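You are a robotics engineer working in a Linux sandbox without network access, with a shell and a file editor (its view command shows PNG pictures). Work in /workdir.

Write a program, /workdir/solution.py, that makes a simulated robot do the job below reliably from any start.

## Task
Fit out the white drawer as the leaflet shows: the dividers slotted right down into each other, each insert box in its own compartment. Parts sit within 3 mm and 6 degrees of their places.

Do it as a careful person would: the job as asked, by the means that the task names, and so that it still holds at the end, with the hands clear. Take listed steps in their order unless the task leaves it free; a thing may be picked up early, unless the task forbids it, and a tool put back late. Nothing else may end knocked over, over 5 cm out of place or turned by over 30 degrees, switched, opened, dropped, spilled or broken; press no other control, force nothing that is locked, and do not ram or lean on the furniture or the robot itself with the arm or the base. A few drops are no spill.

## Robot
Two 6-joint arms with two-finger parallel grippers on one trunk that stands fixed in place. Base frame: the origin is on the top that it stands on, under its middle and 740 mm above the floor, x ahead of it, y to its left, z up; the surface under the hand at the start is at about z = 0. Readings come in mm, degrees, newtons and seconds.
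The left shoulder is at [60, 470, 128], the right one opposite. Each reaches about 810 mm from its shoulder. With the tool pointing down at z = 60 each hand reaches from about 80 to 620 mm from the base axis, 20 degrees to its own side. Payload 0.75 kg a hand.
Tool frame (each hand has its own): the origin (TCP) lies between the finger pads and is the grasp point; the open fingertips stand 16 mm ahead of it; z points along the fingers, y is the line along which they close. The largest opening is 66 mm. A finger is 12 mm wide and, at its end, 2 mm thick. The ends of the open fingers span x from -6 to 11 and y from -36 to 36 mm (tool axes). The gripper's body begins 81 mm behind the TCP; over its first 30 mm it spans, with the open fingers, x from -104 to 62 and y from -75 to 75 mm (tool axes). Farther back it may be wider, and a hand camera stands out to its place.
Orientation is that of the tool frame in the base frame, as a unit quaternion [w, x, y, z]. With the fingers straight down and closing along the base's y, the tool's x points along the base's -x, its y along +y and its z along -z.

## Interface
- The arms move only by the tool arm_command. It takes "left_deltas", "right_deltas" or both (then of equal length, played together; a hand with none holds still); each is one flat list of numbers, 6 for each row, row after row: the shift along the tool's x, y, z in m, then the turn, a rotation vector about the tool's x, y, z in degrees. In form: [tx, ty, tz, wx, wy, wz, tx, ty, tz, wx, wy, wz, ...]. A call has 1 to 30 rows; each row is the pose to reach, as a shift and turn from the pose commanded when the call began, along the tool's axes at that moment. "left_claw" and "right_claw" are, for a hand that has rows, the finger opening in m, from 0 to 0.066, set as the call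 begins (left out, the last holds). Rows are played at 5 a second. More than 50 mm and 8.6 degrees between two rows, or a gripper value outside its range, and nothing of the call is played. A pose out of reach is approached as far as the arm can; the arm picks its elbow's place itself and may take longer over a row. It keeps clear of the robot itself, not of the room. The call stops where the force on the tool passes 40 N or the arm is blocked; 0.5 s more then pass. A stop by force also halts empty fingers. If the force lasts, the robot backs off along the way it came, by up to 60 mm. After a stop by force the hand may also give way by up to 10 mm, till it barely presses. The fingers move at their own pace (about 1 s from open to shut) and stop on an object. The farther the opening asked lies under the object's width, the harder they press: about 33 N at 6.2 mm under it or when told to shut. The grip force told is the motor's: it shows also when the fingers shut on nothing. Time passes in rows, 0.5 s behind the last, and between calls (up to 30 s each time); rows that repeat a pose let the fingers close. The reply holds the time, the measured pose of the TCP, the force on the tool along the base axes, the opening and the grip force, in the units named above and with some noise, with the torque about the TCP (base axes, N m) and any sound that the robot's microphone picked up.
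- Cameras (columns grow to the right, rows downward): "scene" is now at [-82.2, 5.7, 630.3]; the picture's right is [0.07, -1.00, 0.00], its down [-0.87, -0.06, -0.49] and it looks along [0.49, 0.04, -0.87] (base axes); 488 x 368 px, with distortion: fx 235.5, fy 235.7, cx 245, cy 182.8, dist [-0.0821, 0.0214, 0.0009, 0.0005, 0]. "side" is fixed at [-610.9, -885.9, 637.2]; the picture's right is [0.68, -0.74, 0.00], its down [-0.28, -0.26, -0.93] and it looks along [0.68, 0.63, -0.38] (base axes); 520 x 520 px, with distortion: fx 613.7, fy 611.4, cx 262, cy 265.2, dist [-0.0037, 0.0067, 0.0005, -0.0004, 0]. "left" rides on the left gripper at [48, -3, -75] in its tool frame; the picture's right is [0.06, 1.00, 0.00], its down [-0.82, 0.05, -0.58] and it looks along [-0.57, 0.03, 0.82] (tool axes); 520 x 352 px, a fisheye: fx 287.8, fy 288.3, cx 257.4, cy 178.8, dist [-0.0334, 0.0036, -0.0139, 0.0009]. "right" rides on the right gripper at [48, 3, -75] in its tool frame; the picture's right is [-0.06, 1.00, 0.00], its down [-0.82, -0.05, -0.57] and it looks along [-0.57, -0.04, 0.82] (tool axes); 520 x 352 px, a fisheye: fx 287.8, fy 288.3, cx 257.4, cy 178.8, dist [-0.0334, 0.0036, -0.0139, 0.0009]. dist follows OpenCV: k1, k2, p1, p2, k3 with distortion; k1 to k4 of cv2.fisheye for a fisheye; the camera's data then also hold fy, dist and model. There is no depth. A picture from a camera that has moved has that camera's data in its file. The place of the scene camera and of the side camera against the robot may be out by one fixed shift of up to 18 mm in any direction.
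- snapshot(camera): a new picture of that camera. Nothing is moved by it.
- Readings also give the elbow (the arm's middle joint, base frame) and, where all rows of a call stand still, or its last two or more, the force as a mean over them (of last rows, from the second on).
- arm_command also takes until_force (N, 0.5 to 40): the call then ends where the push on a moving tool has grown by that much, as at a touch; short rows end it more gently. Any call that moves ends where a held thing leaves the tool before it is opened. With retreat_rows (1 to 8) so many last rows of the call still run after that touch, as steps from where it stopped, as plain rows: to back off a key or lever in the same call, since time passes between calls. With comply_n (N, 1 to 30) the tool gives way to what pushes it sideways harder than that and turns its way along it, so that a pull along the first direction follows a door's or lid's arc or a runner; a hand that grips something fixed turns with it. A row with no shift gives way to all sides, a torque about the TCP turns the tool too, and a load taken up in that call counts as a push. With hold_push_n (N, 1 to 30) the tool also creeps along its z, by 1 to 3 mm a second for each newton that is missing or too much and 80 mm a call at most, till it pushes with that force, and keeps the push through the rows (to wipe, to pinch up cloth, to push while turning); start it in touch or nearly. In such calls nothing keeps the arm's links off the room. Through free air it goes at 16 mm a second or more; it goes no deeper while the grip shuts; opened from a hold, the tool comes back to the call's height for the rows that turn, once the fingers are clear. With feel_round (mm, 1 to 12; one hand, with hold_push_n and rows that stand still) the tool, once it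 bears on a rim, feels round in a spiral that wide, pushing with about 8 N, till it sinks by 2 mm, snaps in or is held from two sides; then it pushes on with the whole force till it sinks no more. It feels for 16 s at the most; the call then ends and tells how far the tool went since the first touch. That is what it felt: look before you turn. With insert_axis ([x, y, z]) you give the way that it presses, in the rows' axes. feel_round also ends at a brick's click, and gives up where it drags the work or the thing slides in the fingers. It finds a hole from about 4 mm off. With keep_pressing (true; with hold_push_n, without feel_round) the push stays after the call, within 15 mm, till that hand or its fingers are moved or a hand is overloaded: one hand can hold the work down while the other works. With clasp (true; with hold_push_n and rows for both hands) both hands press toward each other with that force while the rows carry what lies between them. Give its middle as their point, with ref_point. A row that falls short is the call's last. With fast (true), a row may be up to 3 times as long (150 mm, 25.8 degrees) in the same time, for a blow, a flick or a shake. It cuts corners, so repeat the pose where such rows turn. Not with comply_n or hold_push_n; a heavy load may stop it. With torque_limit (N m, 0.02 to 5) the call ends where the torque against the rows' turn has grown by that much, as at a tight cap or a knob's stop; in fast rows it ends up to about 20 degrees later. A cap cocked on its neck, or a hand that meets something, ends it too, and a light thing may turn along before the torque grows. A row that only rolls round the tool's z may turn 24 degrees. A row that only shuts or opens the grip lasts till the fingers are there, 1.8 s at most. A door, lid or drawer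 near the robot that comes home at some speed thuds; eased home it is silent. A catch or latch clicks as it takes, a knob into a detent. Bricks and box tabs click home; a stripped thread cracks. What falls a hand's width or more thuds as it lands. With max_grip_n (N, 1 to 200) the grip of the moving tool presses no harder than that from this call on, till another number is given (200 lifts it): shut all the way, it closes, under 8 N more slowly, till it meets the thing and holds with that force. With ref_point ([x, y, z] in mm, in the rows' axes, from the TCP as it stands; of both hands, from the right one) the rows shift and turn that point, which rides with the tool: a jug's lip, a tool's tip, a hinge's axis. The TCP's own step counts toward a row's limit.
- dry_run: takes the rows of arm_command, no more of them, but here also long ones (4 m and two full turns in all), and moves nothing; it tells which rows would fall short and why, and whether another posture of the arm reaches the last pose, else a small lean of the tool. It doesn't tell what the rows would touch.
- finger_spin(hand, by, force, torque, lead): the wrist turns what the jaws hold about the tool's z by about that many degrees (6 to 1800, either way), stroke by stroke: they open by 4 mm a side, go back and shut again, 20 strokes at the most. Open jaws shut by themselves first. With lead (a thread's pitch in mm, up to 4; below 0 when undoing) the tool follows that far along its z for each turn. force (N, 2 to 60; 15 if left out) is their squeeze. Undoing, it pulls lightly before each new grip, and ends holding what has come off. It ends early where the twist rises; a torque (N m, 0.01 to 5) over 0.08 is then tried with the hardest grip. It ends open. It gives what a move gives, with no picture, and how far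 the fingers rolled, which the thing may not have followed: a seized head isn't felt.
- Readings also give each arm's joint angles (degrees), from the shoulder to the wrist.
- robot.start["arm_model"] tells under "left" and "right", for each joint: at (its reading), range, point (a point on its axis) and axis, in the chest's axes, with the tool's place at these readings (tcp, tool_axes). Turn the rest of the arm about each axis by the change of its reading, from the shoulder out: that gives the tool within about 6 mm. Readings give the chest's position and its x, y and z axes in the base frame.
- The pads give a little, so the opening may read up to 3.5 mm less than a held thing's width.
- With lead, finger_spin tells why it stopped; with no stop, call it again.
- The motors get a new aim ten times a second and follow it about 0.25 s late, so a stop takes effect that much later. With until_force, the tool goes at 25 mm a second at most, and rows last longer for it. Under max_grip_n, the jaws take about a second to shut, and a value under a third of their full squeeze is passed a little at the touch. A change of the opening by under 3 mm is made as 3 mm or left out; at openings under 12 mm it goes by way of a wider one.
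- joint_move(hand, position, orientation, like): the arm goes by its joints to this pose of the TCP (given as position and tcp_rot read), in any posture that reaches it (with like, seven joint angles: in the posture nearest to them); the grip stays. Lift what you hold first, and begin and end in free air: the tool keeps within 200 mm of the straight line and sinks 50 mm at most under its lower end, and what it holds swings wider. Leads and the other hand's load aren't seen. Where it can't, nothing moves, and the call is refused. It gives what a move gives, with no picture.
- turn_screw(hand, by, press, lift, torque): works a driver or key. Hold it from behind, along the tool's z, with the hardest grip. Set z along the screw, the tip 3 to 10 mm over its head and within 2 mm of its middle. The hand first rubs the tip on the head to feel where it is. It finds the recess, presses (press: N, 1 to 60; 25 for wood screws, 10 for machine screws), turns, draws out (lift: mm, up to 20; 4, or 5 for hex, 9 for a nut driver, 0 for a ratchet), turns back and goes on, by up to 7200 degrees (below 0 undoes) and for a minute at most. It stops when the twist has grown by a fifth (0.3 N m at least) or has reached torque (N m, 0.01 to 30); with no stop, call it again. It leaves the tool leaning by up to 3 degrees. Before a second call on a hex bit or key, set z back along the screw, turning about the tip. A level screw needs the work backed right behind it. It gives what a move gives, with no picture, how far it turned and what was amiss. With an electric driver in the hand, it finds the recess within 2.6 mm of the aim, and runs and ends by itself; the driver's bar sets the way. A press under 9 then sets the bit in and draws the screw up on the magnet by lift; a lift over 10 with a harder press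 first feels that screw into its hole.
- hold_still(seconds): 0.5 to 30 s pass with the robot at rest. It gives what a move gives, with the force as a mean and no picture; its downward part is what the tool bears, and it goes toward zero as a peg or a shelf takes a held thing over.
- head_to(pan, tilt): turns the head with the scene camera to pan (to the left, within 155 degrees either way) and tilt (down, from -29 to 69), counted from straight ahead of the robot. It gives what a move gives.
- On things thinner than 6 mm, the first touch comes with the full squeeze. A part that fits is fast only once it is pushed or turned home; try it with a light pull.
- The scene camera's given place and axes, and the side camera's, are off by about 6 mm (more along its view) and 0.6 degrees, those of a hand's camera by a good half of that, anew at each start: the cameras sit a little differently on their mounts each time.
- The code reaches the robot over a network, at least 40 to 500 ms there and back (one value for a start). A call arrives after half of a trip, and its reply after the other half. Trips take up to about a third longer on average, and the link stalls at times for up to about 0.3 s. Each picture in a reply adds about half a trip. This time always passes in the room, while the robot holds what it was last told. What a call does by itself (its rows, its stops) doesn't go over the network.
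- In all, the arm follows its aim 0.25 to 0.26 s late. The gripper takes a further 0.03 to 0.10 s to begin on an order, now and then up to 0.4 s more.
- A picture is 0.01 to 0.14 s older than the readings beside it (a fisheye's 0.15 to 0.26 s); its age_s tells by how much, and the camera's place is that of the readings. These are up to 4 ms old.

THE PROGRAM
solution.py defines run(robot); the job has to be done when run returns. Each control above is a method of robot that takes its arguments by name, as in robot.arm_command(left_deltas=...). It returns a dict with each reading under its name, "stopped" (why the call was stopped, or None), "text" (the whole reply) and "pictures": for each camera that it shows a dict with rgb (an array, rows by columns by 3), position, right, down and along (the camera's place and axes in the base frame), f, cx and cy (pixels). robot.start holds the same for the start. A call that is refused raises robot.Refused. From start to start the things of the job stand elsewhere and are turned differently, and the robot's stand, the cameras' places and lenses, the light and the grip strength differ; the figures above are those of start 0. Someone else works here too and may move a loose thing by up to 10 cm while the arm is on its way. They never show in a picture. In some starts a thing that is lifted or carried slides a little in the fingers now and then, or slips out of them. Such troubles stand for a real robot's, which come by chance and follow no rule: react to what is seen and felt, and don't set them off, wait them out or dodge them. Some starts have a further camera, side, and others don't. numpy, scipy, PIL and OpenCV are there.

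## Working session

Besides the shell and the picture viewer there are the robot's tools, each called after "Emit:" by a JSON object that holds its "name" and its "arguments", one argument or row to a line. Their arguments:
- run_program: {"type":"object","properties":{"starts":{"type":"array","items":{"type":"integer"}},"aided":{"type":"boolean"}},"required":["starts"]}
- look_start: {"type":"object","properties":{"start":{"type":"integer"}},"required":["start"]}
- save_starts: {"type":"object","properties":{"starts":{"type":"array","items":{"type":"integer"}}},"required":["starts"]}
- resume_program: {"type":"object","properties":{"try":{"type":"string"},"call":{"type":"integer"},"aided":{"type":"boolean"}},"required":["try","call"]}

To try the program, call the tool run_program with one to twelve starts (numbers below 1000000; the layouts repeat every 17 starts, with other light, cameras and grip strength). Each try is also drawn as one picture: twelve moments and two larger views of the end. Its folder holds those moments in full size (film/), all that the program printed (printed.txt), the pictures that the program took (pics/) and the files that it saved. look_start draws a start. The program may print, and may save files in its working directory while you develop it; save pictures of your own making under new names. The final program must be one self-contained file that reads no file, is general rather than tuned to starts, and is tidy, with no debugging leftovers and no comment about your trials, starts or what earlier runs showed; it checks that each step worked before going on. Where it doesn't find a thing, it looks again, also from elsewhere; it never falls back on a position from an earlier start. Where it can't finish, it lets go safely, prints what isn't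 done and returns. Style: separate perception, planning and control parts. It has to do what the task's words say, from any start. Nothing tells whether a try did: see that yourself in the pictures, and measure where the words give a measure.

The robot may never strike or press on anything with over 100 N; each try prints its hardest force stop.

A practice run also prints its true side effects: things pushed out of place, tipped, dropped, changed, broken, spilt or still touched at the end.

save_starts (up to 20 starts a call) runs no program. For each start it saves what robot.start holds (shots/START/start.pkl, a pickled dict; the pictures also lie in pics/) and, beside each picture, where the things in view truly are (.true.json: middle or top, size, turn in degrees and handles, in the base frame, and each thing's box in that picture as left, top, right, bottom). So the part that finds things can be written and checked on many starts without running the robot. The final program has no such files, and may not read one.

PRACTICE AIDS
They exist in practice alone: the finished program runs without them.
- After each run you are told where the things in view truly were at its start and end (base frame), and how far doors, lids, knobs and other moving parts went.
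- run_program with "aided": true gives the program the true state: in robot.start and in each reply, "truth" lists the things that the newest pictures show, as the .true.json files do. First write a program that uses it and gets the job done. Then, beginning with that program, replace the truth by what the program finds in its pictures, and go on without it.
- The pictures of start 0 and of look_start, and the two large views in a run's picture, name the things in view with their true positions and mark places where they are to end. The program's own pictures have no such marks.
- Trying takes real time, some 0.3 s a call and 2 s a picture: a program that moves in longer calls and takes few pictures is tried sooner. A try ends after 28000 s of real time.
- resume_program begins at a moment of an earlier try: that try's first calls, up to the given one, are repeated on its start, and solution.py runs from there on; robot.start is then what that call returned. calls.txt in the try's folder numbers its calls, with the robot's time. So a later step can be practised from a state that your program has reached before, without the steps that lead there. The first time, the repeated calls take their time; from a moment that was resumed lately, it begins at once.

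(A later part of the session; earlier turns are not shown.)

View /workdir/view/m.png

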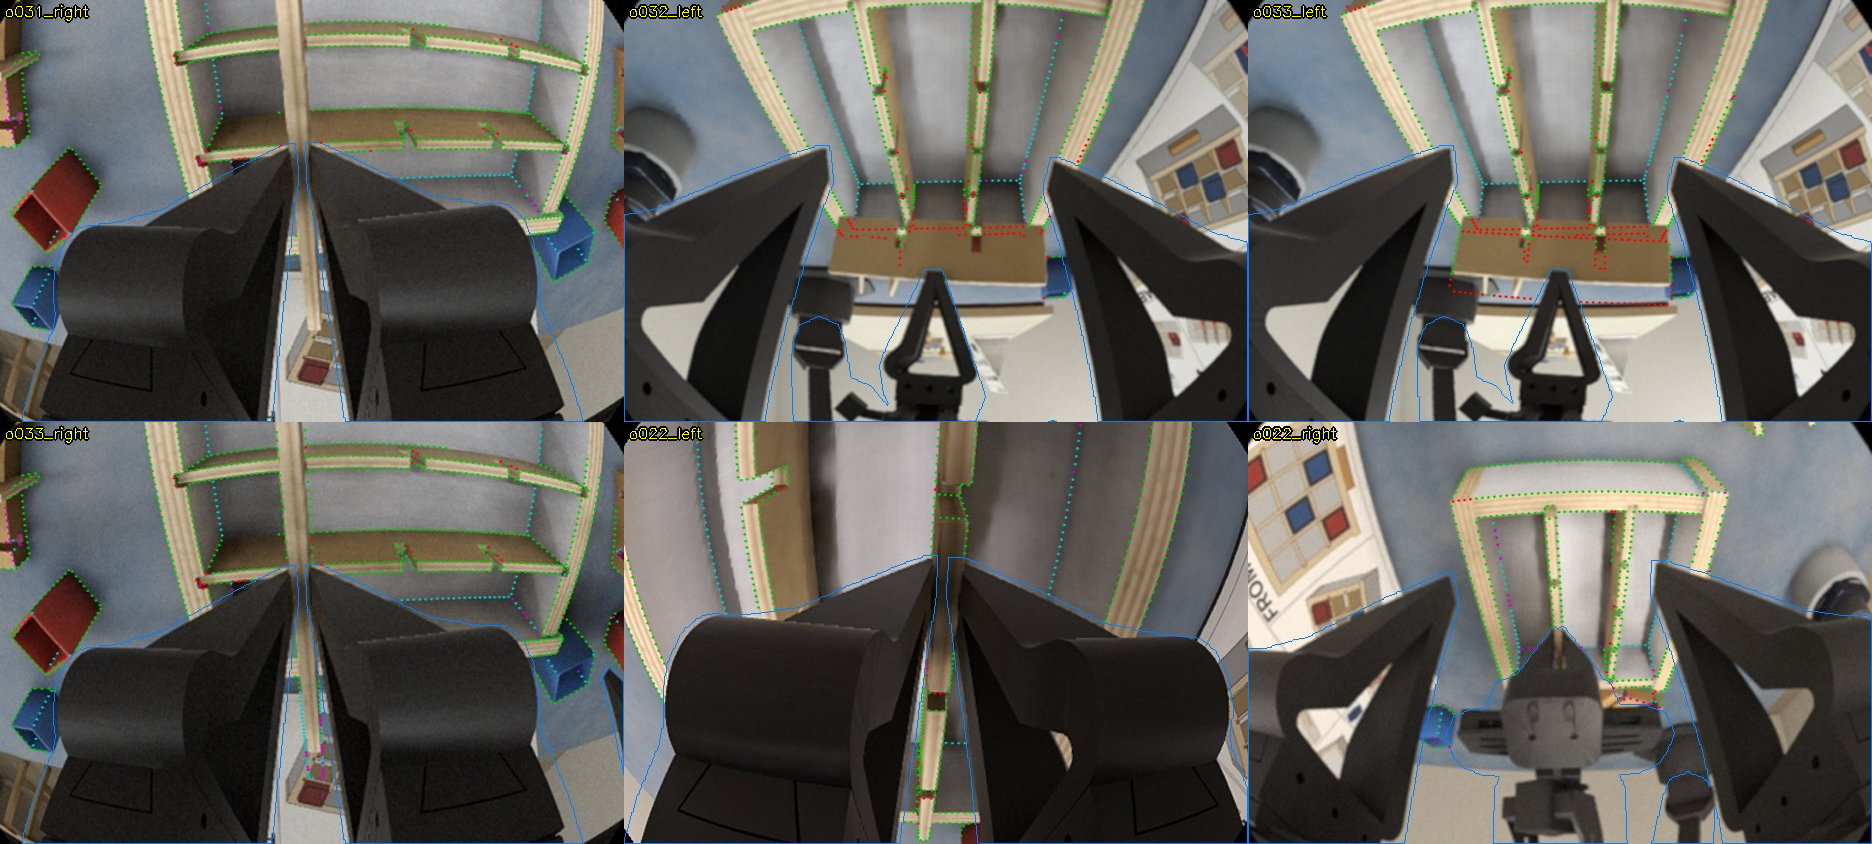

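```bash
cd /workdir && wc -l src/*.py dev/*.py && cat src/a_geom.py src/b_picture.py src/c_shapes.py
```

```text
   133 src/a_geom.py
    58 src/b_picture.py
   203 src/c_shapes.py
   301 src/d_fit.py
   103 src/e_hand.py
    84 src/f_survey.py
   119 src/g_world.py
   159 src/h_plan.py
   142 src/i_arm.py
   274 src/j_job.py
    49 dev/common.py
    26 dev/e1.py
    19 dev/e2.py
    23 dev/e3.py
     5 dev/e4.py
    48 dev/explib.py
    23 dev/fing.py
    63 dev/fing2.py
    12 dev/g2.py
    39 dev/geo.py
    16 dev/joints.py
    23 dev/lag.py
    19 dev/lag2.py
    22 dev/lag3.py
     3 dev/lay.py
    39 dev/mock.py
    14 dev/mont.py
    16 dev/p1.py
    10 dev/p2.py
    15 dev/r1.py
    20 dev/replay.py
    24 dev/s1.py
    24 dev/s2.py
    37 dev/s3.py
     6 dev/s4.py
    22 dev/s5.py
     9 dev/s6.py
    15 dev/stats.py
    58 dev/suffix.py
    22 dev/sum.py
    16 dev/t1.py
    28 dev/t2.py
    14 dev/t3.py
    21 dev/t4.py
    13 dev/t5.py
     9 dev/t6.py
    14 dev/t7.py
    16 dev/t8.py
     9 dev/tt.py
    38 dev/x1.py
  2475 total
import itertools

import cv2
import numpy as np
from scipy import ndimage
from scipy.spatial.distance import cdist
from scipy.spatial.transform import Rotation

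HANDS = ("left", "right")
X, Y, Z = np.eye(3)


# ======================================================================
# Geometry (millimetres; degrees where an angle is named, else radians)
# ======================================================================

def pose(position=(0, 0, 0), rotation=np.eye(3)):
    T = np.eye(4)
    T[:3, :3], T[:3, 3] = rotation, position
    return T


def inverse(T):
    return pose(-T[:3, :3].T @ T[:3, 3], T[:3, :3].T)


def apply(T, points):
    return np.asarray(points, float) @ T[:3, :3].T + T[:3, 3]


def rotation_of(vector):
    return cv2.Rodrigues(np.asarray(vector, float))[0]


def vector_of(rotation):
    return Rotation.from_matrix(rotation).as_rotvec()


def turn(axis, degrees):
    return pose(rotation=rotation_of(axis * np.radians(degrees)))


def on_table(x, y, yaw, z=0.0):
    return pose((x, y, z)) @ turn(Z, yaw)


def yaw_of(T):
    return np.degrees(np.arctan2(T[1, 0], T[0, 0]))


def tilt_of(T):
    return np.degrees(np.arccos(np.clip(T[2, 2], -1, 1)))


def nudge(T, step):
    """T shifted and turned by a 6-vector given in T's own axes."""
    return T @ pose(step[:3], rotation_of(step[3:]))


def offset(A, B):
    """The 6-vector for which nudge(A, vector) is B."""
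    D = inverse(A) @ B
    return np.r_[D[:3, 3], vector_of(D[:3, :3])]


def gap(A, B):
    """Distance and angle (degrees) between two poses."""
    step = offset(A, B)
    return np.linalg.norm(step[:3]), np.degrees(np.linalg.norm(step[3:]))


def unit(v):
    return v / np.maximum(np.linalg.norm(v, axis=-1, keepdims=True), 1e-9)


def spread(shift, degrees):
    """Standard deviations of a pose as a 6-vector."""
    return np.r_[np.ones(3) * shift, np.radians(np.ones(3) * degrees)]


class Chain:
    """Kinematics of one arm: waist, shoulder, elbow and a roll-pitch-roll wrist."""

    JOINTS = [0, 1, 3, 4, 5, 6]

    def __init__(self, model, chest):
        points = np.array(model["point"])[self.JOINTS] + chest
        at = np.radians(model["at"])[self.JOINTS]
        self.limits = np.radians(model["range"])[self.JOINTS]
        self.mirror = np.sign(model["axis"][0][2])
        self.shoulder = points[1]
        upper = points[2] - points[1]
        self.upper = np.linalg.norm(upper)
        self.fore = np.linalg.norm(points[4] - points[2])
        self.hand = np.linalg.norm(np.array(model["tcp"]) + chest - points[4])
        outward = rotation_of(Z * self.mirror * at[0]) @ X
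        self.crook = np.arctan2(upper @ outward, upper[2]) - at[1]

    def frames(self, q):
        """Tool pose, and a point on and the direction of each joint axis."""
        waist = rotation_of(Z * self.mirror * q[0])
        elbow = self.shoulder + waist @ rotation_of(Y * (q[1] + self.crook)) @ Z * self.upper
        fore = waist @ rotation_of(Y * (q[1] + q[2]))
        wrist = elbow + fore[:, 2] * self.fore
        rolled = fore @ rotation_of(Z * self.mirror * q[3])
        tool = rolled @ rotation_of(Y * q[4]) @ rotation_of(Z * self.mirror * q[5])
        points = np.array([self.shoulder, self.shoulder, elbow, wrist, wrist, wrist])
        axes = np.array([Z * self.mirror, waist[:, 1], waist[:, 1], fore[:, 2] * self.mirror,
                         rolled[:, 1], tool[:, 2] * self.mirror])
        return pose(wrist + tool[:, 2] * self.hand, tool), points, axes

    def forward(self, q):
        return self.frames(q)[0]

    def jacobian(self, q):
        """Shift and turn of the tool, in its own axes, for each joint."""
        T, points, axes = self.frames(q)
        return np.hstack([np.cross(axes, T[:3, 3] - points) @ T[:3, :3], axes @ T[:3, :3]]).T

    def solve(self, T):
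        """Elbow-up joint angles for a tool pose, or None if it lies beyond the arm's length."""
        reach = T[:3, 3] - T[:3, 2] * self.hand - self.shoulder
        bend = (reach @ reach - self.upper ** 2 - self.fore ** 2) / (2 * self.upper * self.fore)
        if abs(bend) > 1:
            return None
        bend = np.arccos(bend)
        waist = np.arctan2(reach[1], reach[0])
        lean = (np.arctan2(np.hypot(reach[0], reach[1]), reach[2])
                - np.arctan2(self.fore * np.sin(bend), self.upper + self.fore * np.cos(bend)))
        W = (rotation_of(Z * waist) @ rotation_of(Y * (lean + bend))).T @ T[:3, :3]
        return np.array([self.mirror * waist, lean - self.crook, bend + self.crook,
                         self.mirror * np.arctan2(W[1, 2], W[0, 2]), np.arccos(np.clip(W[2, 2], -1, 1)),
                         self.mirror * np.arctan2(W[2, 1], -W[2, 0])])


# ======================================================================
# Perception: pictures
# ======================================================================

class Picture:
    """A camera's picture with its lens model and the place that the robot gives for it."""

    FIELD = 1.03      # radians from the axis; beyond it a fisheye's picture is black

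    def __init__(self, data):
        self.rgb = np.asarray(data["rgb"], np.float32)
        self.size = np.array(self.rgb.shape[1::-1])
        self.focal = np.array([data["f"], data.get("fy", data["f"])])
        self.centre = np.array([data["cx"], data["cy"]])
        self.dist = np.asarray(data.get("dist", np.zeros(5)), float)
        self.fisheye = data.get("model") == "fisheye"
        u, _, vt = np.linalg.svd(np.c_[data["right"], data["down"], data["along"]])
        self.given = pose(data["position"], u @ vt)

    def project(self, points):
        """Pixels of points given in the camera's frame."""
        k = self.dist
        if self.fisheye:
            radius = np.maximum(np.hypot(points[..., 0], points[..., 1]), 1e-9)
            angle = np.arctan2(radius, points[..., 2])
            a = np.minimum(angle, 1.2) ** 2
            scale = angle * (1 + a * (k[0] + a * (k[1] + a * (k[2] + a * k[3])))) / radius
            return points[..., :2] * scale[..., None] * self.focal + self.centre
        x, y = np.moveaxis(points[..., :2] / np.maximum(points[..., 2:], 1.0), -1, 0)
        r = np.minimum(x * x + y * y, 4.0)
        scale = 1 + r * (k[0] + r * (k[1] + r * k[4]))
        return np.stack([x * scale + 2 * k[2] * x * y + k[3] * (r + 2 * x * x),
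                         y * scale + 2 * k[3] * x * y + k[2] * (r + 2 * y * y)], -1) * self.focal + self.centre

    def rays(self, pixels):
        """Unit directions, in the camera's frame, through pixels."""
        flat = (np.asarray(pixels, float).reshape(-1, 1, 2) - self.centre) / self.focal
        undistort = cv2.fisheye.undistortPoints if self.fisheye else cv2.undistortPoints
        flat = undistort(flat, np.eye(3), self.dist).reshape(np.shape(pixels))
        return unit(np.concatenate([flat, np.ones_like(flat[..., :1])], -1))

    def covers(self, pixels, margin=2):
        inside = np.all((pixels >= margin) & (pixels <= self.size - 1 - margin), -1)
        if self.fisheye:
            inside &= np.linalg.norm(pixels - self.centre, axis=-1) < self.FIELD * self.focal[0] * 0.94 - margin
        return inside


def sample(image, pixels, method=cv2.INTER_LINEAR):
    """Values of an image at pixels (any leading shape)."""
    shape = pixels.shape[:-1]
    count = int(np.prod(shape))
    grid = np.zeros((count // 512 + 1, 512, 2), np.float32)
    grid.reshape(-1, 2)[:count] = pixels.reshape(-1, 2)
    values = cv2.remap(image, grid, None, method, borderMode=cv2.BORDER_REPLICATE)
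    return values.reshape((-1,) + image.shape[2:])[:count].reshape(shape + image.shape[2:])


# ======================================================================
# Perception: what the things look like
# ======================================================================

TABLE, WHITE, PLY, FACE, OAK, GROOVE, RED, BLUE, PAPER, DARK_RED, DARK_BLUE = range(11)
# Warmth (red against blue), redness (red against green) and log brightness of each surface.
LOOKS = np.array([(-0.08, -0.035, -0.4), (0.0, 0.0, 0.0), (0.115, 0.04, 0.15), (0.24, 0.085, -0.25),
                  (0.29, 0.11, -0.2), (0.14, 0.05, -0.7), (0.5, 0.43, -0.95), (-0.41, -0.23, -0.95), (0.03, 0.01, 0.15),
                  (0.5, 0.43, -1.8), (-0.41, -0.23, -1.8)])

PITCH = 54.0            # from one compartment to the next
HALF_LENGTH, HALF_WIDTH = 105.0, 78.0       # inside of the drawer
FLOOR, RIM, FRONT_TOP, WALL, GROOVE_DEPTH = 9.0, 58.0, 62.0, 15.0, 5.0
HOLDER_FLOOR, HOLDER_TOP = 6.0, 22.0
BOARD, BOARD_HEIGHT, SLOT = 6.0, 45.0, 7.0
BOX, BOX_HEIGHT, BOX_WALL = 46.0, 60.0, 3.0
LONG_AT = (-PITCH / 2, PITCH / 2)
SHORT_AT = (-PITCH, 0.0, PITCH)


class Shape:
    """A union of blocks (x0, x1, y0, y1, z0, z1), each with a surface for its x, y and z faces.

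    Its edges may be rounded, and it may taper to `foot` times its width at z = 0.
    """

    def __init__(self, blocks, rounding=0.0, foot=1.0):
        bounds = np.array([block[:6] for block in blocks], float).reshape(-1, 3, 2)
        self.low, self.high = bounds[..., 0], bounds[..., 1]
        self.surfaces = np.array([np.broadcast_to(block[6], 3) for block in blocks])
        self.extent = np.array([self.low.min(0), self.high.max(0)])
        self.corners = np.array(list(itertools.product(*self.extent.T)))
        self.edges, self.bulges = map(np.array, zip(*self._creases(bounds)))
        self.rounding, self.foot, self.flare = rounding, foot, (1 - foot) / self.extent[1, 2]
        self.grain = 0.6 + rounding / 4        # how sharply its edges show
        self.edges *= foot / (1 - self.flare * self.edges[..., 2:])

    def _creases(self, bounds):
        """Each edge's ends and, where it is convex, the sum of its faces' normals."""
        cuts = [np.unique(bounds[:, axis]) for axis in range(3)]
        middles = np.stack(np.meshgrid(*[(c[1:] + c[:-1]) / 2 for c in cuts], indexing="ij"), -1)[..., None, :]
        solid = np.pad(((middles > self.low) & (middles < self.high)).all(-1).any(-1), 1).astype(int)
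        for axis in range(3):
            u, v = (axis + 1) % 3, (axis + 2) % 3
            s = solid.transpose(u, v, axis)
            quarters = np.array([s[1:, 1:], s[:-1, 1:], s[1:, :-1], s[:-1, :-1]])
            kind = np.tensordot([1, 2, 4, 8], quarters, 1) * (quarters.sum(0) % 2)
            for i, j in np.argwhere(kind.any(-1)):
                changes = np.flatnonzero(np.diff(kind[i, j]))
                for first, last in zip(changes, changes[1:]):
                    if kind[i, j, last]:
                        ends = np.empty((2, 3))
                        ends[:, u], ends[:, v], ends[:, axis] = cuts[u][i], cuts[v][j], cuts[axis][[first, last]]
                        bulge = np.zeros(3)
                        bulge[[u, v]] = {1: (-1, -1), 2: (1, -1), 4: (-1, 1), 8: (1, 1)}.get(kind[i, j, last], 0)
                        yield ends, bulge

    def cast(self, origin, rays):
        """Distance to, surface of and face axis of the first hit of each ray."""
        scale, growth = self.foot + self.flare * origin[2], self.flare * rays[:, 2]
        origin = origin / scale
        rays = rays - growth[:, None] * origin          # a projective map takes the taper out
        slopes = 1 / np.where(np.abs(rays) < 1e-9, 1e-9, rays)
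        distance, surface, face = np.full(len(rays), np.inf), np.zeros(len(rays), int), np.zeros(len(rays), int)
        a, b = (self.extent - origin)[:, None] * slopes
        near = np.flatnonzero(np.maximum(np.minimum(a, b).max(1), 0) <= np.maximum(a, b).min(1))
        slopes = slopes[near].T.astype(np.float32)[:, None]
        a, b = (np.array([self.low, self.high]) - origin).astype(np.float32).transpose(0, 2, 1)[..., None] * slopes
        entries = np.minimum(a, b)
        entry = entries.max(0)
        entry[(entry > np.maximum(a, b).min(0)) | (entry < 0)] = np.inf
        block, ray = entry.argmin(0), np.arange(len(near))
        distance[near], face[near] = entry[block, ray], entries[:, block, ray].argmax(0)
        surface[near] = self.surfaces[block, face[near]]
        hit = np.isfinite(distance)
        distance[hit] *= scale / (1 - growth[hit] * distance[hit])
        return distance, surface, face


def between_slots(half, slots, width=SLOT):
    """The stretches of -half..half that remain between slots."""
    cuts = [-half] + [at + side * width / 2 for at in slots for side in (-1, 1)] + [half]
    return list(zip(cuts[::2], cuts[1::2]))


def drawer_shape():
    """Origin under the middle of the inside; the front with its handle faces -y."""
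    a, b, wall = HALF_LENGTH, HALF_WIDTH, (WHITE, WHITE, PLY)
    blocks = [(-a - WALL, a + WALL, -b, b, 0, FLOOR, WHITE), (-a - WALL, a + WALL, b, b + WALL, 0, RIM, wall),
              (-126, 126, -b - WALL, -b, 0, FRONT_TOP, (PLY, WHITE, PLY)), (-40, 40, -b - 31, -b - WALL, 33, 43, OAK)]
    for side in (-1, 1):
        inner, groove, core, outer = side * (a + np.array([0, GROOVE_DEPTH, 10, WALL]))
        blocks.append((*sorted((groove, core)), -b, b, 0, RIM, (GROOVE, GROOVE, PLY)))
        blocks.append((*sorted((core, outer)), -b, b, 0, RIM, wall))
        blocks += [(*sorted((inner, groove)), *span, 0, RIM, (WHITE, GROOVE, PLY)) for span in between_slots(b, LONG_AT)]
    return Shape(blocks)


def divider_shape(length, slots, slots_up):
    """Origin in the middle of the lower edge, x along the board."""
    lower, upper = (0, BOARD_HEIGHT / 2), (BOARD_HEIGHT / 2, BOARD_HEIGHT)
    whole, cut = (lower, upper) if slots_up else (upper, lower)
    thick, wood = (-BOARD / 2, BOARD / 2), (GROOVE, FACE, PLY)
    return Shape([(-length / 2, length / 2, *thick, *whole, wood)]
                 + [(*span, *thick, *cut, wood) for span in between_slots(length / 2, slots)])


def holder_shape(length, width, slots):
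    """Origin under the middle, x along the slots."""
    along = (-length / 2, length / 2)
    return Shape([(*along, -width / 2, width / 2, 0, HOLDER_FLOOR, OAK)]
                 + [(*along, *span, HOLDER_FLOOR, HOLDER_TOP, OAK) for span in between_slots(width / 2, slots, 8)])


def box_shape(colour, inside):
    """Origin under the middle."""
    out, core, inner = BOX / 2 - np.array([0, 0.5, 1]) * BOX_WALL
    blocks = [(-out, out, -out, out, 0, 1, colour), (-inner, inner, -inner, inner, 1, BOX_WALL, inside)]
    for far, near, surfaces in ((out, core, colour), (core, inner, (inside, inside, colour))):
        for span in ((-far, -near), (near, far)):
            blocks += [(*span, -far, far, 1, BOX_HEIGHT, surfaces), (-far, far, *span, 1, BOX_HEIGHT, surfaces)]
    return Shape(blocks, rounding=1.8, foot=0.925)


HOLDER_SLOTS = {"long": (-30.0, 30.0), "short": (-50.0, 0.0, 50.0)}
SHEET_WIDTH, SHEET_HEIGHT, SHEET_LEAN = 420.0, 302.0, 30.0
SHAPES = {"drawer": drawer_shape(),
          "long": divider_shape(218, SHORT_AT, True), "short": divider_shape(154, LONG_AT, False),
          "long holder": holder_shape(120, 100, HOLDER_SLOTS["long"]),
          "short holder": holder_shape(100, 140, HOLDER_SLOTS["short"]),
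          "red": box_shape(RED, DARK_RED), "blue": box_shape(BLUE, DARK_BLUE),
          "leaflet": Shape([(-SHEET_WIDTH / 2, SHEET_WIDTH / 2, 0, 1, 0, SHEET_HEIGHT, PAPER)])}
DIVIDERS, BOXES = ("long", "short"), ("red", "blue")


class Frame:
    """A pose, in the world or riding on a parent frame; with a kind it is one of the things."""

    def __init__(self, local, parent=None, kind=None):
        self.local, self.parent, self.kind = local, parent, kind

    @property
    def shape(self):
        return SHAPES[self.kind]

    @property
    def world(self):
        return self.parent.world @ self.local if self.parent else self.local

    @property
    def middle(self):
        return apply(self.world, self.shape.extent.mean(0))

    def contains(self, point):
        inside = apply(inverse(self.world), point)
        return bool(np.all((inside > self.shape.extent[0]) & (inside < self.shape.extent[1])))

    def rides_on(self, frame):
        return self is frame or bool(self.parent and self.parent.rides_on(frame))

    def attach(self, parent):
        self.local = inverse(parent.world) @ self.world if parent else self.world
        self.parent = parent

    def basis(self):
        """The nudge that each of the frame's six unknowns causes."""
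        return np.eye(6)

    def correct(self, step):
        self.local = nudge(self.local, step)


class Hand(Frame):
    """Where a tool truly is: the motors' angles plus their errors, which are its unknowns."""

    def __init__(self, name, chain):
        super().__init__(pose())
        self.name, self.chain = name, chain
        self.motors, self.error, self.opening, self.force = np.zeros(6), np.zeros(6), 0.0, np.zeros(3)

    @property
    def joints(self):
        return self.motors + self.error

    def read(self, reply):
        """Takes over new readings; the finely told position refines the coarsely told angles."""
        angles = np.radians(reply[self.name + "_joint angles"])[Chain.JOINTS]
        T = self.chain.forward(angles)
        J = T[:3, :3] @ self.chain.jacobian(angles)[:3]
        miss = np.array(reply[self.name + "_position"]) - T[:3, 3]
        self.motors = angles + J.T @ np.linalg.solve(J @ J.T + 100 ** 2 * np.eye(3), miss)
        self.opening = reply[self.name + "_width"]
        self.force = np.array(reply.get(self.name + "_mean force", reply[self.name + "_ft_force"]))
        self.local = self.chain.forward(self.joints)

    def basis(self):
        return self.chain.jacobian(self.joints)

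    def correct(self, step):
        self.error = self.error + step
        self.local = self.chain.forward(self.joints)
```

```bash
cd /workdir && cat src/d_fit.py src/e_hand.py
```

```text
# ======================================================================
# Perception: fitting the things' edges to pictures
# ======================================================================

def looks_of(rgb):
    """Warmth, redness and log brightness, as in LOOKS."""
    r, g, b = np.moveaxis(np.maximum(rgb, 0), -1, 0)
    return np.stack([(r - b) / (r + b + 12), (r - g) / (r + g + 12), np.log((r + g + b) / 3 + 12)], -1)


class View:
    """A picture, the frame of its camera and a mask of what the robot hides in it."""

    def __init__(self, picture, camera, hidden=None):
        self.picture, self.camera = picture, camera
        self.hidden = np.zeros(picture.rgb.shape[:2], np.uint8) if hidden is None else hidden
        self._coarse = {}

    def project(self, points):
        return self.picture.project(apply(inverse(self.camera.world), points))

    def shows(self, pixels):
        return self.picture.covers(pixels) & (sample(self.hidden, pixels, cv2.INTER_NEAREST) == 0)

    def trace(self, things, pixels):
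        """Distance, surface and face number (-1: none of the things) seen at pixels."""
        C = self.camera.world
        rays = self.picture.rays(pixels).reshape(-1, 3) @ C[:3, :3].T
        distance, surface, face = np.full(len(rays), np.inf), np.full(len(rays), TABLE), np.full(len(rays), -1)
        for number, thing in enumerate(things):
            T = inverse(thing.world)
            d, s, f = thing.shape.cast(apply(T, C[:3, 3]), rays @ T[:3, :3].T)
            first = d < distance
            distance[first], surface[first], face[first] = d[first], s[first], 3 * number + f[first]
        return [a.reshape(pixels.shape[:-1]) for a in (distance, surface, face)]

    def across(self, points, tangents, grain):
        """Pixels of edge points, a step across the edge at each, and the steps that a mm along each axis makes.

        A step is a pixel long or, close to the camera, `grain` mm.
        """
        pixels = self.project(points)
        slope = np.stack([self.project(points + 0.1 * axis) - pixels for axis in (X, Y, Z)], -1) / 0.1
        along = unit(np.einsum("nij,nj->ni", slope, tangents))
        normals = np.c_[along[:, 1], -along[:, 0]]
        gain = np.einsum("ni,nij->nj", normals, slope)
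        length = np.maximum(np.linalg.norm(gain, axis=1) * grain, 1.0)[:, None]
        return pixels, normals * length, gain / length

    def slopes(self, frame, points, gain, owners):
        """How far the owners' points move in the picture (by gain) with each unknown of a frame."""
        T = frame.world
        rides = {owner: owner.rides_on(frame) - self.camera.rides_on(frame) for owner in set(owners)}
        gain = gain @ T[:3, :3] * np.array([rides[owner] for owner in owners])[:, None]
        return np.hstack([gain, np.cross(apply(inverse(T), points), gain)]) @ frame.basis()

    def on_level(self, pixels, height):
        """The points at a height that are seen at pixels."""
        C = self.camera.world
        rays = self.picture.rays(pixels) @ C[:3, :3].T
        return C[:3, 3] + rays * (height - C[2, 3]) / np.minimum(rays[..., 2:], -1e-3)

    def coarse(self, scale):
        """Pixels, looks and validity of the picture at a coarser scale."""
        if scale not in self._coarse:
            size = self.picture.size // scale
            pixels = (np.stack(np.meshgrid(*map(np.arange, size)), -1) + 0.5) * scale - 0.5
            looks = looks_of(cv2.resize(self.picture.rgb, tuple(size), interpolation=cv2.INTER_AREA))
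            self._coarse[scale] = pixels, looks - np.median(looks, (0, 1)), self.shows(pixels).astype(np.float32)
        return self._coarse[scale]

    def match_colours(self, things, tracked, reach, scale):
        """Slides the drawn colours of the tracked things over the picture: best likeness and its shift."""
        pixels, seen, shown = self.coarse(scale)
        corners = self.project(np.vstack([apply(thing.world, thing.shape.corners) for thing in tracked])) / scale
        margin = 4 + 0.1 * np.ptp(corners, axis=0)
        (left, top), (right, bottom) = np.clip([corners.min(0) - margin, corners.max(0) + margin],
                                               0, shown.shape[::-1]).astype(int)
        if min(right - left, bottom - top) < 3:
            return 0.0, np.zeros(2)
        _, surface, face = self.trace(things, pixels[top:bottom, left:right])
        mine = np.isin(face // 3, [things.index(thing) for thing in tracked]).astype(np.uint8)
        if not mine.any():
            return 0.0, np.zeros(2)
        region = cv2.dilate(mine, np.ones((7, 7), np.uint8)).astype(np.float32)
        pad = reach // scale
        window = np.s_[top:bottom + 2 * pad, left:right + 2 * pad]
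        shown = np.pad(shown, pad)[window]

        def total(a, b):
            return cv2.matchTemplate(np.float32(shown * a), np.float32(region * b), cv2.TM_CCORR)

        count = total(1, 1) + 1
        both = seen_only = drawn_only = 0
        for channel, weight in enumerate((0.0, 0.0, 1.0) if tracked[0].kind == "leaflet" else (1.0, 1.0, 0.2)):
            a, b = np.pad(seen[..., channel], pad)[window] * weight, LOOKS[surface, channel] * weight
            sum_a, sum_b = total(a, 1), total(1, b)
            both = both + total(a, b) - sum_a * sum_b / count
            seen_only = seen_only + total(a * a, 1) - sum_a ** 2 / count
            drawn_only = drawn_only + total(1, b * b) - sum_b ** 2 / count
        score = both / (np.sqrt(np.maximum(seen_only * drawn_only, 0)) * 0.8 + 0.2 * drawn_only + 0.05)
        score *= (count / count.max()) ** 0.15
        return score.max(), (np.array(np.unravel_index(score.argmax(), score.shape))[::-1] - pad) * scale


class Probes:
    """Short scan lines across the edges that a view should show, and the edges found along them."""

    STEP = 0.5        # px between the readings of a scan line

    def __init__(self, view, points, tangents, owners, expected, leeway, trust, reach, grain=0.0):
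        self.view, self.points, self.owners, self.trust = view, points, owners, trust
        self.pixels, self.normals, self.gain = view.across(points, tangents, grain)
        self.contrast = np.linalg.norm(expected * (1, 1, 0.2), axis=1) > 0.1
        self._scan(expected, leeway, reach)

    def _scan(self, expected, leeway, reach):
        s = np.arange(-reach - 2, reach + 2.01, self.STEP)
        line = self.pixels[:, None] + self.normals[:, None] * s[:, None]
        aside = self.normals[:, None, ::-1] * (1, -1)
        rgb = np.mean([sample(self.view.picture.rgb, line + k * aside, cv2.INTER_CUBIC) for k in (-1.2, 0, 1.2)], 0)
        slope = ndimage.gaussian_filter1d(rgb, 1.2, 1, order=1) / self.STEP
        strength = np.linalg.norm(slope @ np.array([(0.25, 0.25, 0.25), (1, 0, -1), (0.5, -0.5, 0)]).T, axis=-1)
        before, here, after = strength[:, 3:-5], strength[:, 4:-4], strength[:, 5:-3]
        peak = (here > before) & (here >= after)
        self.found = s[4:-4] + peak * self.STEP * 0.5 * (after - before) / np.maximum(2 * here - before - after, 1e-6)
        looks = looks_of(rgb)
        change = looks[:, 7:-1] - looks[:, 1:-7]
        likeness = np.exp(-0.5 * (((change - expected[:, None]) / leeway[:, None]) ** 2).sum(-1))
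        clarity = here / (rgb[:, 4:-4].mean(-1) + 40)
        shown = self.view.shows(line)
        self.quality = peak * likeness * clarity ** 2 / (clarity ** 2 + 0.05 ** 2) * shown[:, 4:-4]


def probe_things(view, things, tracked, reach):
    """Probes on the visible edges of the tracked things, or None; the other things only hide them."""
    ends = np.concatenate([apply(thing.world, thing.shape.edges) for thing in tracked])
    owners = np.concatenate([[thing] * len(thing.shape.edges) for thing in tracked])
    pixels, spacing = view.project(ends), 5.0 if view.picture.fisheye else 3.0
    counts = np.minimum(np.linalg.norm(pixels[:, 1] - pixels[:, 0], axis=1) / spacing + 0.3, 80).astype(int)
    edge = np.repeat(np.arange(len(ends)), counts)
    share = (np.arange(len(edge)) - (np.cumsum(counts) - counts)[edge] + 0.5) / counts[edge]
    run = ends[edge, 1] - ends[edge, 0]
    points, tangents = ends[edge, 0] + run * share[:, None], unit(run)
    grain = np.array([owner.shape.grain for owner in owners])[edge]
    pixels, normals, _ = view.across(points, tangents, grain)
    keep = np.flatnonzero(view.shows(pixels))
    if len(keep):
        distance = np.linalg.norm(points[keep] - view.camera.world[:3, 3], axis=1)
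        keep = keep[view.trace(things, pixels[keep])[0] > distance - 0.5]
    if not len(keep):
        return None
    _, surface, face = view.trace(things, pixels[keep] + normals[keep] * np.array([-2.2, -0.3, 0.3, 2.2])[:, None, None])
    looks = LOOKS[surface]
    inner, outer = looks[2] - looks[1], looks[3] - looks[0]
    clean = (surface[0] == surface[1]) & (surface[2] == surface[3]) & (face[0] == face[1]) & (face[2] == face[3])
    stark = (inner[:, 0] * outer[:, 0] > 0.01) & (np.abs(outer[:, 0] - inner[:, 0]) < 1.2 * np.abs(inner[:, 0]))
    trust = np.where(stark, np.where(clean, 1.0, 0.4), 0.25 * (clean & (face[1] % 3 != face[2] % 3)))
    trust /= 1 + np.bincount(edge[keep], trust > 0)[edge[keep]] / 12
    used = trust > 0
    if not used.any():
        return None
    leeway = np.where((surface == PAPER).any(0)[:, None], (0.2, 0.1, 0.25), (0.05, 0.04, 0.6)) + 0.45 * np.abs(outer)
    leeway[(np.abs(looks[..., 1]) > 0.2).all(0), :2] += 0.2        # strong colours change with the light
    keep = keep[used]
    bulges = np.concatenate([thing.shape.bulges @ thing.world[:3, :3].T for thing in tracked])[edge[keep]]
    outward = unit(np.cross(tangents[keep], points[keep] - view.camera.world[:3, 3]))
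    jut = (outward * bulges).sum(1)
    worn = (jut - np.clip(jut, -1, 1)) * [owner.shape.rounding for owner in owners[edge[keep]]]
    return Probes(view, points[keep] - outward * worn[:, None], tangents[keep], owners[edge[keep]],
                  outer[used], leeway[used], trust[used], reach, grain[keep])


class Belief:
    """The joint uncertainty of all frames: of the things, the hands and the scene camera."""

    def __init__(self):
        self.frames, self.covariance = [], np.zeros((0, 0))

    def span(self, frames):
        return np.concatenate([6 * self.frames.index(frame) + np.arange(6) for frame in frames])

    def doubt(self, *frames):
        return self.covariance[np.ix_(self.span(frames), self.span(frames))]

    def loosen(self, frame, deviations, about=pose()):
        """Adds uncertainty, given in the axes of a pose `about` within the frame."""
        R, lever = about[:3, :3], np.cross(about[:3, 3], about[:3, :3].T).T
        moves = np.block([[R, lever], [np.zeros((3, 3)), R]]) * deviations
        self.covariance[np.ix_(self.span([frame]), self.span([frame]))] += moves @ moves.T

    def reset(self, frame, deviations, about=pose()):
        if frame not in self.frames:
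            self.frames.append(frame)
            self.covariance = np.pad(self.covariance, (0, 6))
        self.covariance[self.span([frame])] = self.covariance[:, self.span([frame])] = 0
        self.loosen(frame, deviations, about)

    def save(self):
        return self.covariance.copy(), [(frame, dict(vars(frame))) for frame in self.frames]

    def restore(self, saved):
        self.covariance, self.frames = saved[0].copy(), [frame for frame, _ in saved[1]]
        for frame, state in saved[1]:
            vars(frame).update(state)

    def fit(self, views, things, tracked, reaches, slide=0):
        """Fits the tracked things in the views and passes what that tells on to all other frames.

        With `slide` (px), the things' colours are first slid onto those in each picture.
        """
        riders = list(tracked) + [view.camera for view in views]
        involved = [frame for frame in self.frames if any(rider.rides_on(frame) for rider in riders)]
        fit = Fit(involved, self.doubt(*involved))
        for view in views if slide else ():
            fit.slide(view, tracked[0], view.match_colours(things, tracked, slide, 4 if slide > 20 else 2)[1])
        fit.run(lambda reach: [probe_things(view, things, tracked, reach) for view in views], reaches)
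        gain = np.linalg.solve(fit.prior, self.covariance[self.span(involved)]).T
        for frame, step in zip(self.frames, (gain @ fit.moved).reshape(-1, 6)):
            if frame not in involved:
                frame.correct(step)
        self.covariance = self.covariance - gain @ (fit.prior - fit.covariance) @ gain.T
        self.covariance = (self.covariance + self.covariance.T) / 2
        return fit


class Fit:
    """Corrects frames, within their prior covariance, so that predicted edges meet pictured ones."""

    NOISE = 0.35      # px
    CLUTTER = 0.06    # an edge of less quality than this counts as not found

    def __init__(self, frames, prior):
        self.frames, self.prior, self.covariance = frames, prior, prior
        self.moved, self.score, self.probes = np.zeros(len(prior)), 0.0, []
        self.owners = self.matched = self.trust = np.zeros(0)

    def slide(self, view, thing, shift):
        """The likeliest correction that shifts a thing so in a picture."""
        middle = np.tile(thing.middle, (2, 1))
        gain = np.stack([view.project(middle[0] + axis) - view.project(middle[0]) for axis in (X, Y, Z)], -1)
        J = np.hstack([view.slopes(frame, middle, gain, [thing, thing]) for frame in self.frames])
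        self._correct(self.prior @ J.T @ np.linalg.solve(J @ self.prior @ J.T + 2 * np.eye(2), shift))

    def run(self, probe, reaches):
        """`probe(reach)` gives the Probes for the frames as they stand."""
        for reach in reaches:
            self.probes = [p for p in probe(reach) if p]
            if self.probes:
                self._improve(reach)
        return self

    def support(self, *things):
        """The share of the things' clear edges that was found; 0 if hardly any is in view."""
        trust = self.trust * np.array([not things or owner in things for owner in self.owners], bool)
        return float(trust @ self.matched) / (trust.sum() + 0.5)

    def _correct(self, step):
        self.moved = self.moved + step
        for frame, part in zip(self.frames, step.reshape(-1, 6)):
            frame.correct(part)

    def _improve(self, reach):
        J = np.block([[p.view.slopes(frame, p.points, p.gain, p.owners) for frame in self.frames] for p in self.probes])
        quality, found, trust, contrast, self.owners = (np.concatenate([getattr(p, name) for p in self.probes])
                                                        for name in ("quality", "found", "trust", "contrast", "owners"))
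        stiffness = np.linalg.inv(self.prior)
        best = np.argsort(-quality, 1)[:, :max(3, int(reach * 0.6))]
        quality, found = np.take_along_axis(quality, best, 1), np.take_along_axis(found, best, 1)

        def settle(step, widths):
            for width in widths:
                pull = quality * np.exp(-0.5 * np.minimum(((found - (J @ step)[:, None]) / width) ** 2, 60))
                match, pull = pull.max(1), pull ** 2
                aim = (pull * found).sum(1) / np.maximum(pull.sum(1), 1e-30)
                weight = trust * match / (match + 2 * self.CLUTTER) / max(self.NOISE, width / 2) ** 2
                information = J.T * weight @ J + stiffness
                step = np.linalg.solve(information, J.T @ (weight * aim) - stiffness @ self.moved)
            total = step + self.moved
            return trust @ np.log1p(match / self.CLUTTER) - 0.5 * total @ stiffness @ total, step, information, match

        results = [settle(np.zeros(len(self.prior)), np.geomspace(reach / 2, 0.7, 10))]
        if reach > 5:
            results += [settle(step, np.geomspace(2.5, 0.7, 7)) for step in self._guesses(J, quality, found, trust, reach)]
        self.score, step, information, match = max(results, key=lambda result: result[0])
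        self.covariance = np.linalg.inv(information)
        self.matched, self.trust = match > self.CLUTTER, trust * contrast
        self._correct(step)

    def _guesses(self, J, quality, found, trust, reach):
        """The most promising of many steps drawn from the frames' uncertainty."""
        draws = np.random.default_rng(0).standard_normal((100 * reach, len(J.T))) @ np.linalg.cholesky(self.prior).T
        shifts = draws @ J.T
        scale = min(1.0, 0.55 * reach / max(shifts.std(), 1e-6))
        grid = np.arange(-reach - 6, reach + 7)
        table = (quality[..., None] * np.exp(-0.5 * ((found[..., None] - grid) / 2.0) ** 2)).max(1)
        cells = np.clip(np.rint(shifts * scale - grid[0]).astype(int), 0, len(grid) - 1)
        scores = np.log1p(table / (3 * self.CLUTTER))[np.arange(len(J)), cells] @ trust
        return draws[np.argsort(-scores)[:reach]] * scale


# ======================================================================
# Perception: the robot in its own pictures
# ======================================================================

# Outline of the finger on the +y side, in the tool frame with the gripper shut.
FINGER_EDGES = np.array([((-24.8, 6.5, -50), (-1.1, 0.1, 16.5)), ((-1.1, 0.1, 16.5), (8.8, 0.1, 16.5)),
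                         ((8.8, 1.9, 16.5), (16.9, 18.2, -23)), ((25.1, 10, -43.1), (25.1, 24.6, -43.1))])
KNUCKLE, KNUCKLE_RADIUS = np.array([17.1, 26.6, -49.3]), 10.1
MIRROR = np.array([1, -1, 1])


def knuckle_points(degrees):
    angles = np.radians(degrees)
    return KNUCKLE + KNUCKLE_RADIUS * np.c_[np.cos(angles), 0 * angles, np.sin(angles)]


def finger_outline(opening):
    """Points and tangents of the outline of both fingers as the hand's camera sees it."""
    arc = knuckle_points(np.linspace(25, -55, 9))
    points, tangents = [(arc[1:] + arc[:-1]) / 2], [unit(arc[1:] - arc[:-1])]
    for (a, b), count in zip(FINGER_EDGES, (24, 5, 20, 8)):
        points.append(a + (b - a) * (np.arange(count)[:, None] + 1) / (count + 1))
        tangents.append(np.tile(unit(b - a), (count, 1)))
    points, tangents = np.vstack(points) + Y * opening / 2, np.vstack(tangents)
    return np.r_[points, points * MIRROR], np.r_[tangents, -tangents * MIRROR]


def fit_mount(mount, shots):
    """Finds how the camera sits on the hand from (picture, opening) pairs that show its fingers."""
    hand = Frame(pose())
    camera = Frame(mount, hand)

    def probe(reach):
        for picture, opening in shots:
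            points, tangents = finger_outline(opening)
            each = np.ones((len(points), 1))
            yield Probes(View(picture, camera), points, tangents, np.array([hand] * len(points)),
                         each * (-0.07, -0.04, 1.0), each * (0.08, 0.06, 1.05), each[:, 0] * 0.5, reach)

    fit = Fit([camera], np.diag(spread(4.0, 0.35) ** 2)).run(probe, (30, 16, 8, 3, 2))
    return camera.local, fit.support()


def fill_outline(mask, view, points, value=1):
    """Fills a closed outline whose sides are straight in the world."""
    run = np.roll(points, -1, 0) - points
    dense = (points[:, None] + run[:, None] * np.linspace(0, 1, 8, endpoint=False)[:, None]).reshape(-1, 3)
    cv2.fillPoly(mask, [np.rint(view.project(dense)).astype(np.int32)], value)


def finger_mask(view, tool, opening):
    """What its own fingers hide from a hand's camera."""
    outline = np.vstack([(-35, 9.3, -79), FINGER_EDGES[0], FINGER_EDGES[1, 1], FINGER_EDGES[2, 0], (18.3, 21.1, -30),
                         knuckle_points(np.linspace(50, -60, 7)), (21, 27, -60), (20, 27, -85)])
    knuckle = knuckle_points(np.linspace(60, -60, 7))
    mask = np.zeros(view.hidden.shape, np.uint8)
    for part in (outline, np.r_[knuckle[1:], knuckle[:0:-1] - Y * 19]):
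        for side in (1, MIRROR):
            fill_outline(mask, view, apply(tool, (part + Y * opening / 2) * side))
    return cv2.dilate(mask, np.ones((7, 7), np.uint8))


def beads(a, b, radius, count):
    """A row of spheres (x, y, z, radius) from a to b."""
    return np.c_[np.linspace(a, b, count), np.full(count, radius)]


FINGER_BALLS = np.vstack([beads((0, 1, 15.5), (-23, 7, -50), 1, 9), beads((8, 1, 15.5), (17, 6, -33), 1, 7),
                          beads((8, 1, 15.5), (18, 21, -30), 1, 7), beads((0, 1, 15.5), (-21, 26, -45), 1, 9),
                          beads((17, 12, -49), (17, 22, -49), 11, 2), beads((-15, 17, -66), (8, 17, -66), 16, 2)])
GRIPPER_BALLS = [np.vstack([beads((x, -63, -95), (x, 63, -95), 18, 7) for x in (-14, 14)]),
                 np.vstack([beads((-45, y, -126), (-88, y, -112), 21, 3) for y in (-12, 12)]),
                 beads((52, 0, -81), (34, 0, -98), 16, 2), beads((0, 0, -130), (0, 0, -200), 42, 3)]


def gripper_balls(opening):
    """Spheres round the fingers and the gripper, in convex groups, in the tool frame."""
    finger = FINGER_BALLS + (0, opening / 2, 0, 0)
    return [finger, finger * (1, -1, 1, 1)] + GRIPPER_BALLS


def arm_balls(chain, joints, opening):
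    """The same in the world, with the forearm, the upper arm and the arm's foot."""
    T, (shoulder, _, elbow, wrist, _, _), _ = chain.frames(joints)
    return ([np.c_[apply(T, group[:, :3]), group[:, 3]] for group in gripper_balls(opening)]
            + [beads(elbow, wrist, 42, 7), beads(shoulder, elbow, 45, 7)])


def ball_mask(view, groups):
    """What groups of spheres hide from a camera."""
    mask = np.zeros(view.hidden.shape, np.uint8)
    C = view.camera.world
    ring = np.c_[np.cos(np.arange(8) * np.pi / 4), np.sin(np.arange(8) * np.pi / 4)]
    for group in groups:
        sight = group[:, :3] - C[:3, 3]
        ahead = unit(sight) @ C[:3, 2] > 0.2
        if ahead.any():
            radii = 2 + 1.1 * view.picture.focal[0] * group[ahead, 3] / np.linalg.norm(sight[ahead], axis=1)
            rim = view.project(group[ahead, :3])[:, None] + radii[:, None, None] * ring
            cv2.fillConvexPoly(mask, cv2.convexHull(np.rint(rim).astype(np.int32).reshape(-1, 2)), 1)
    return mask
```

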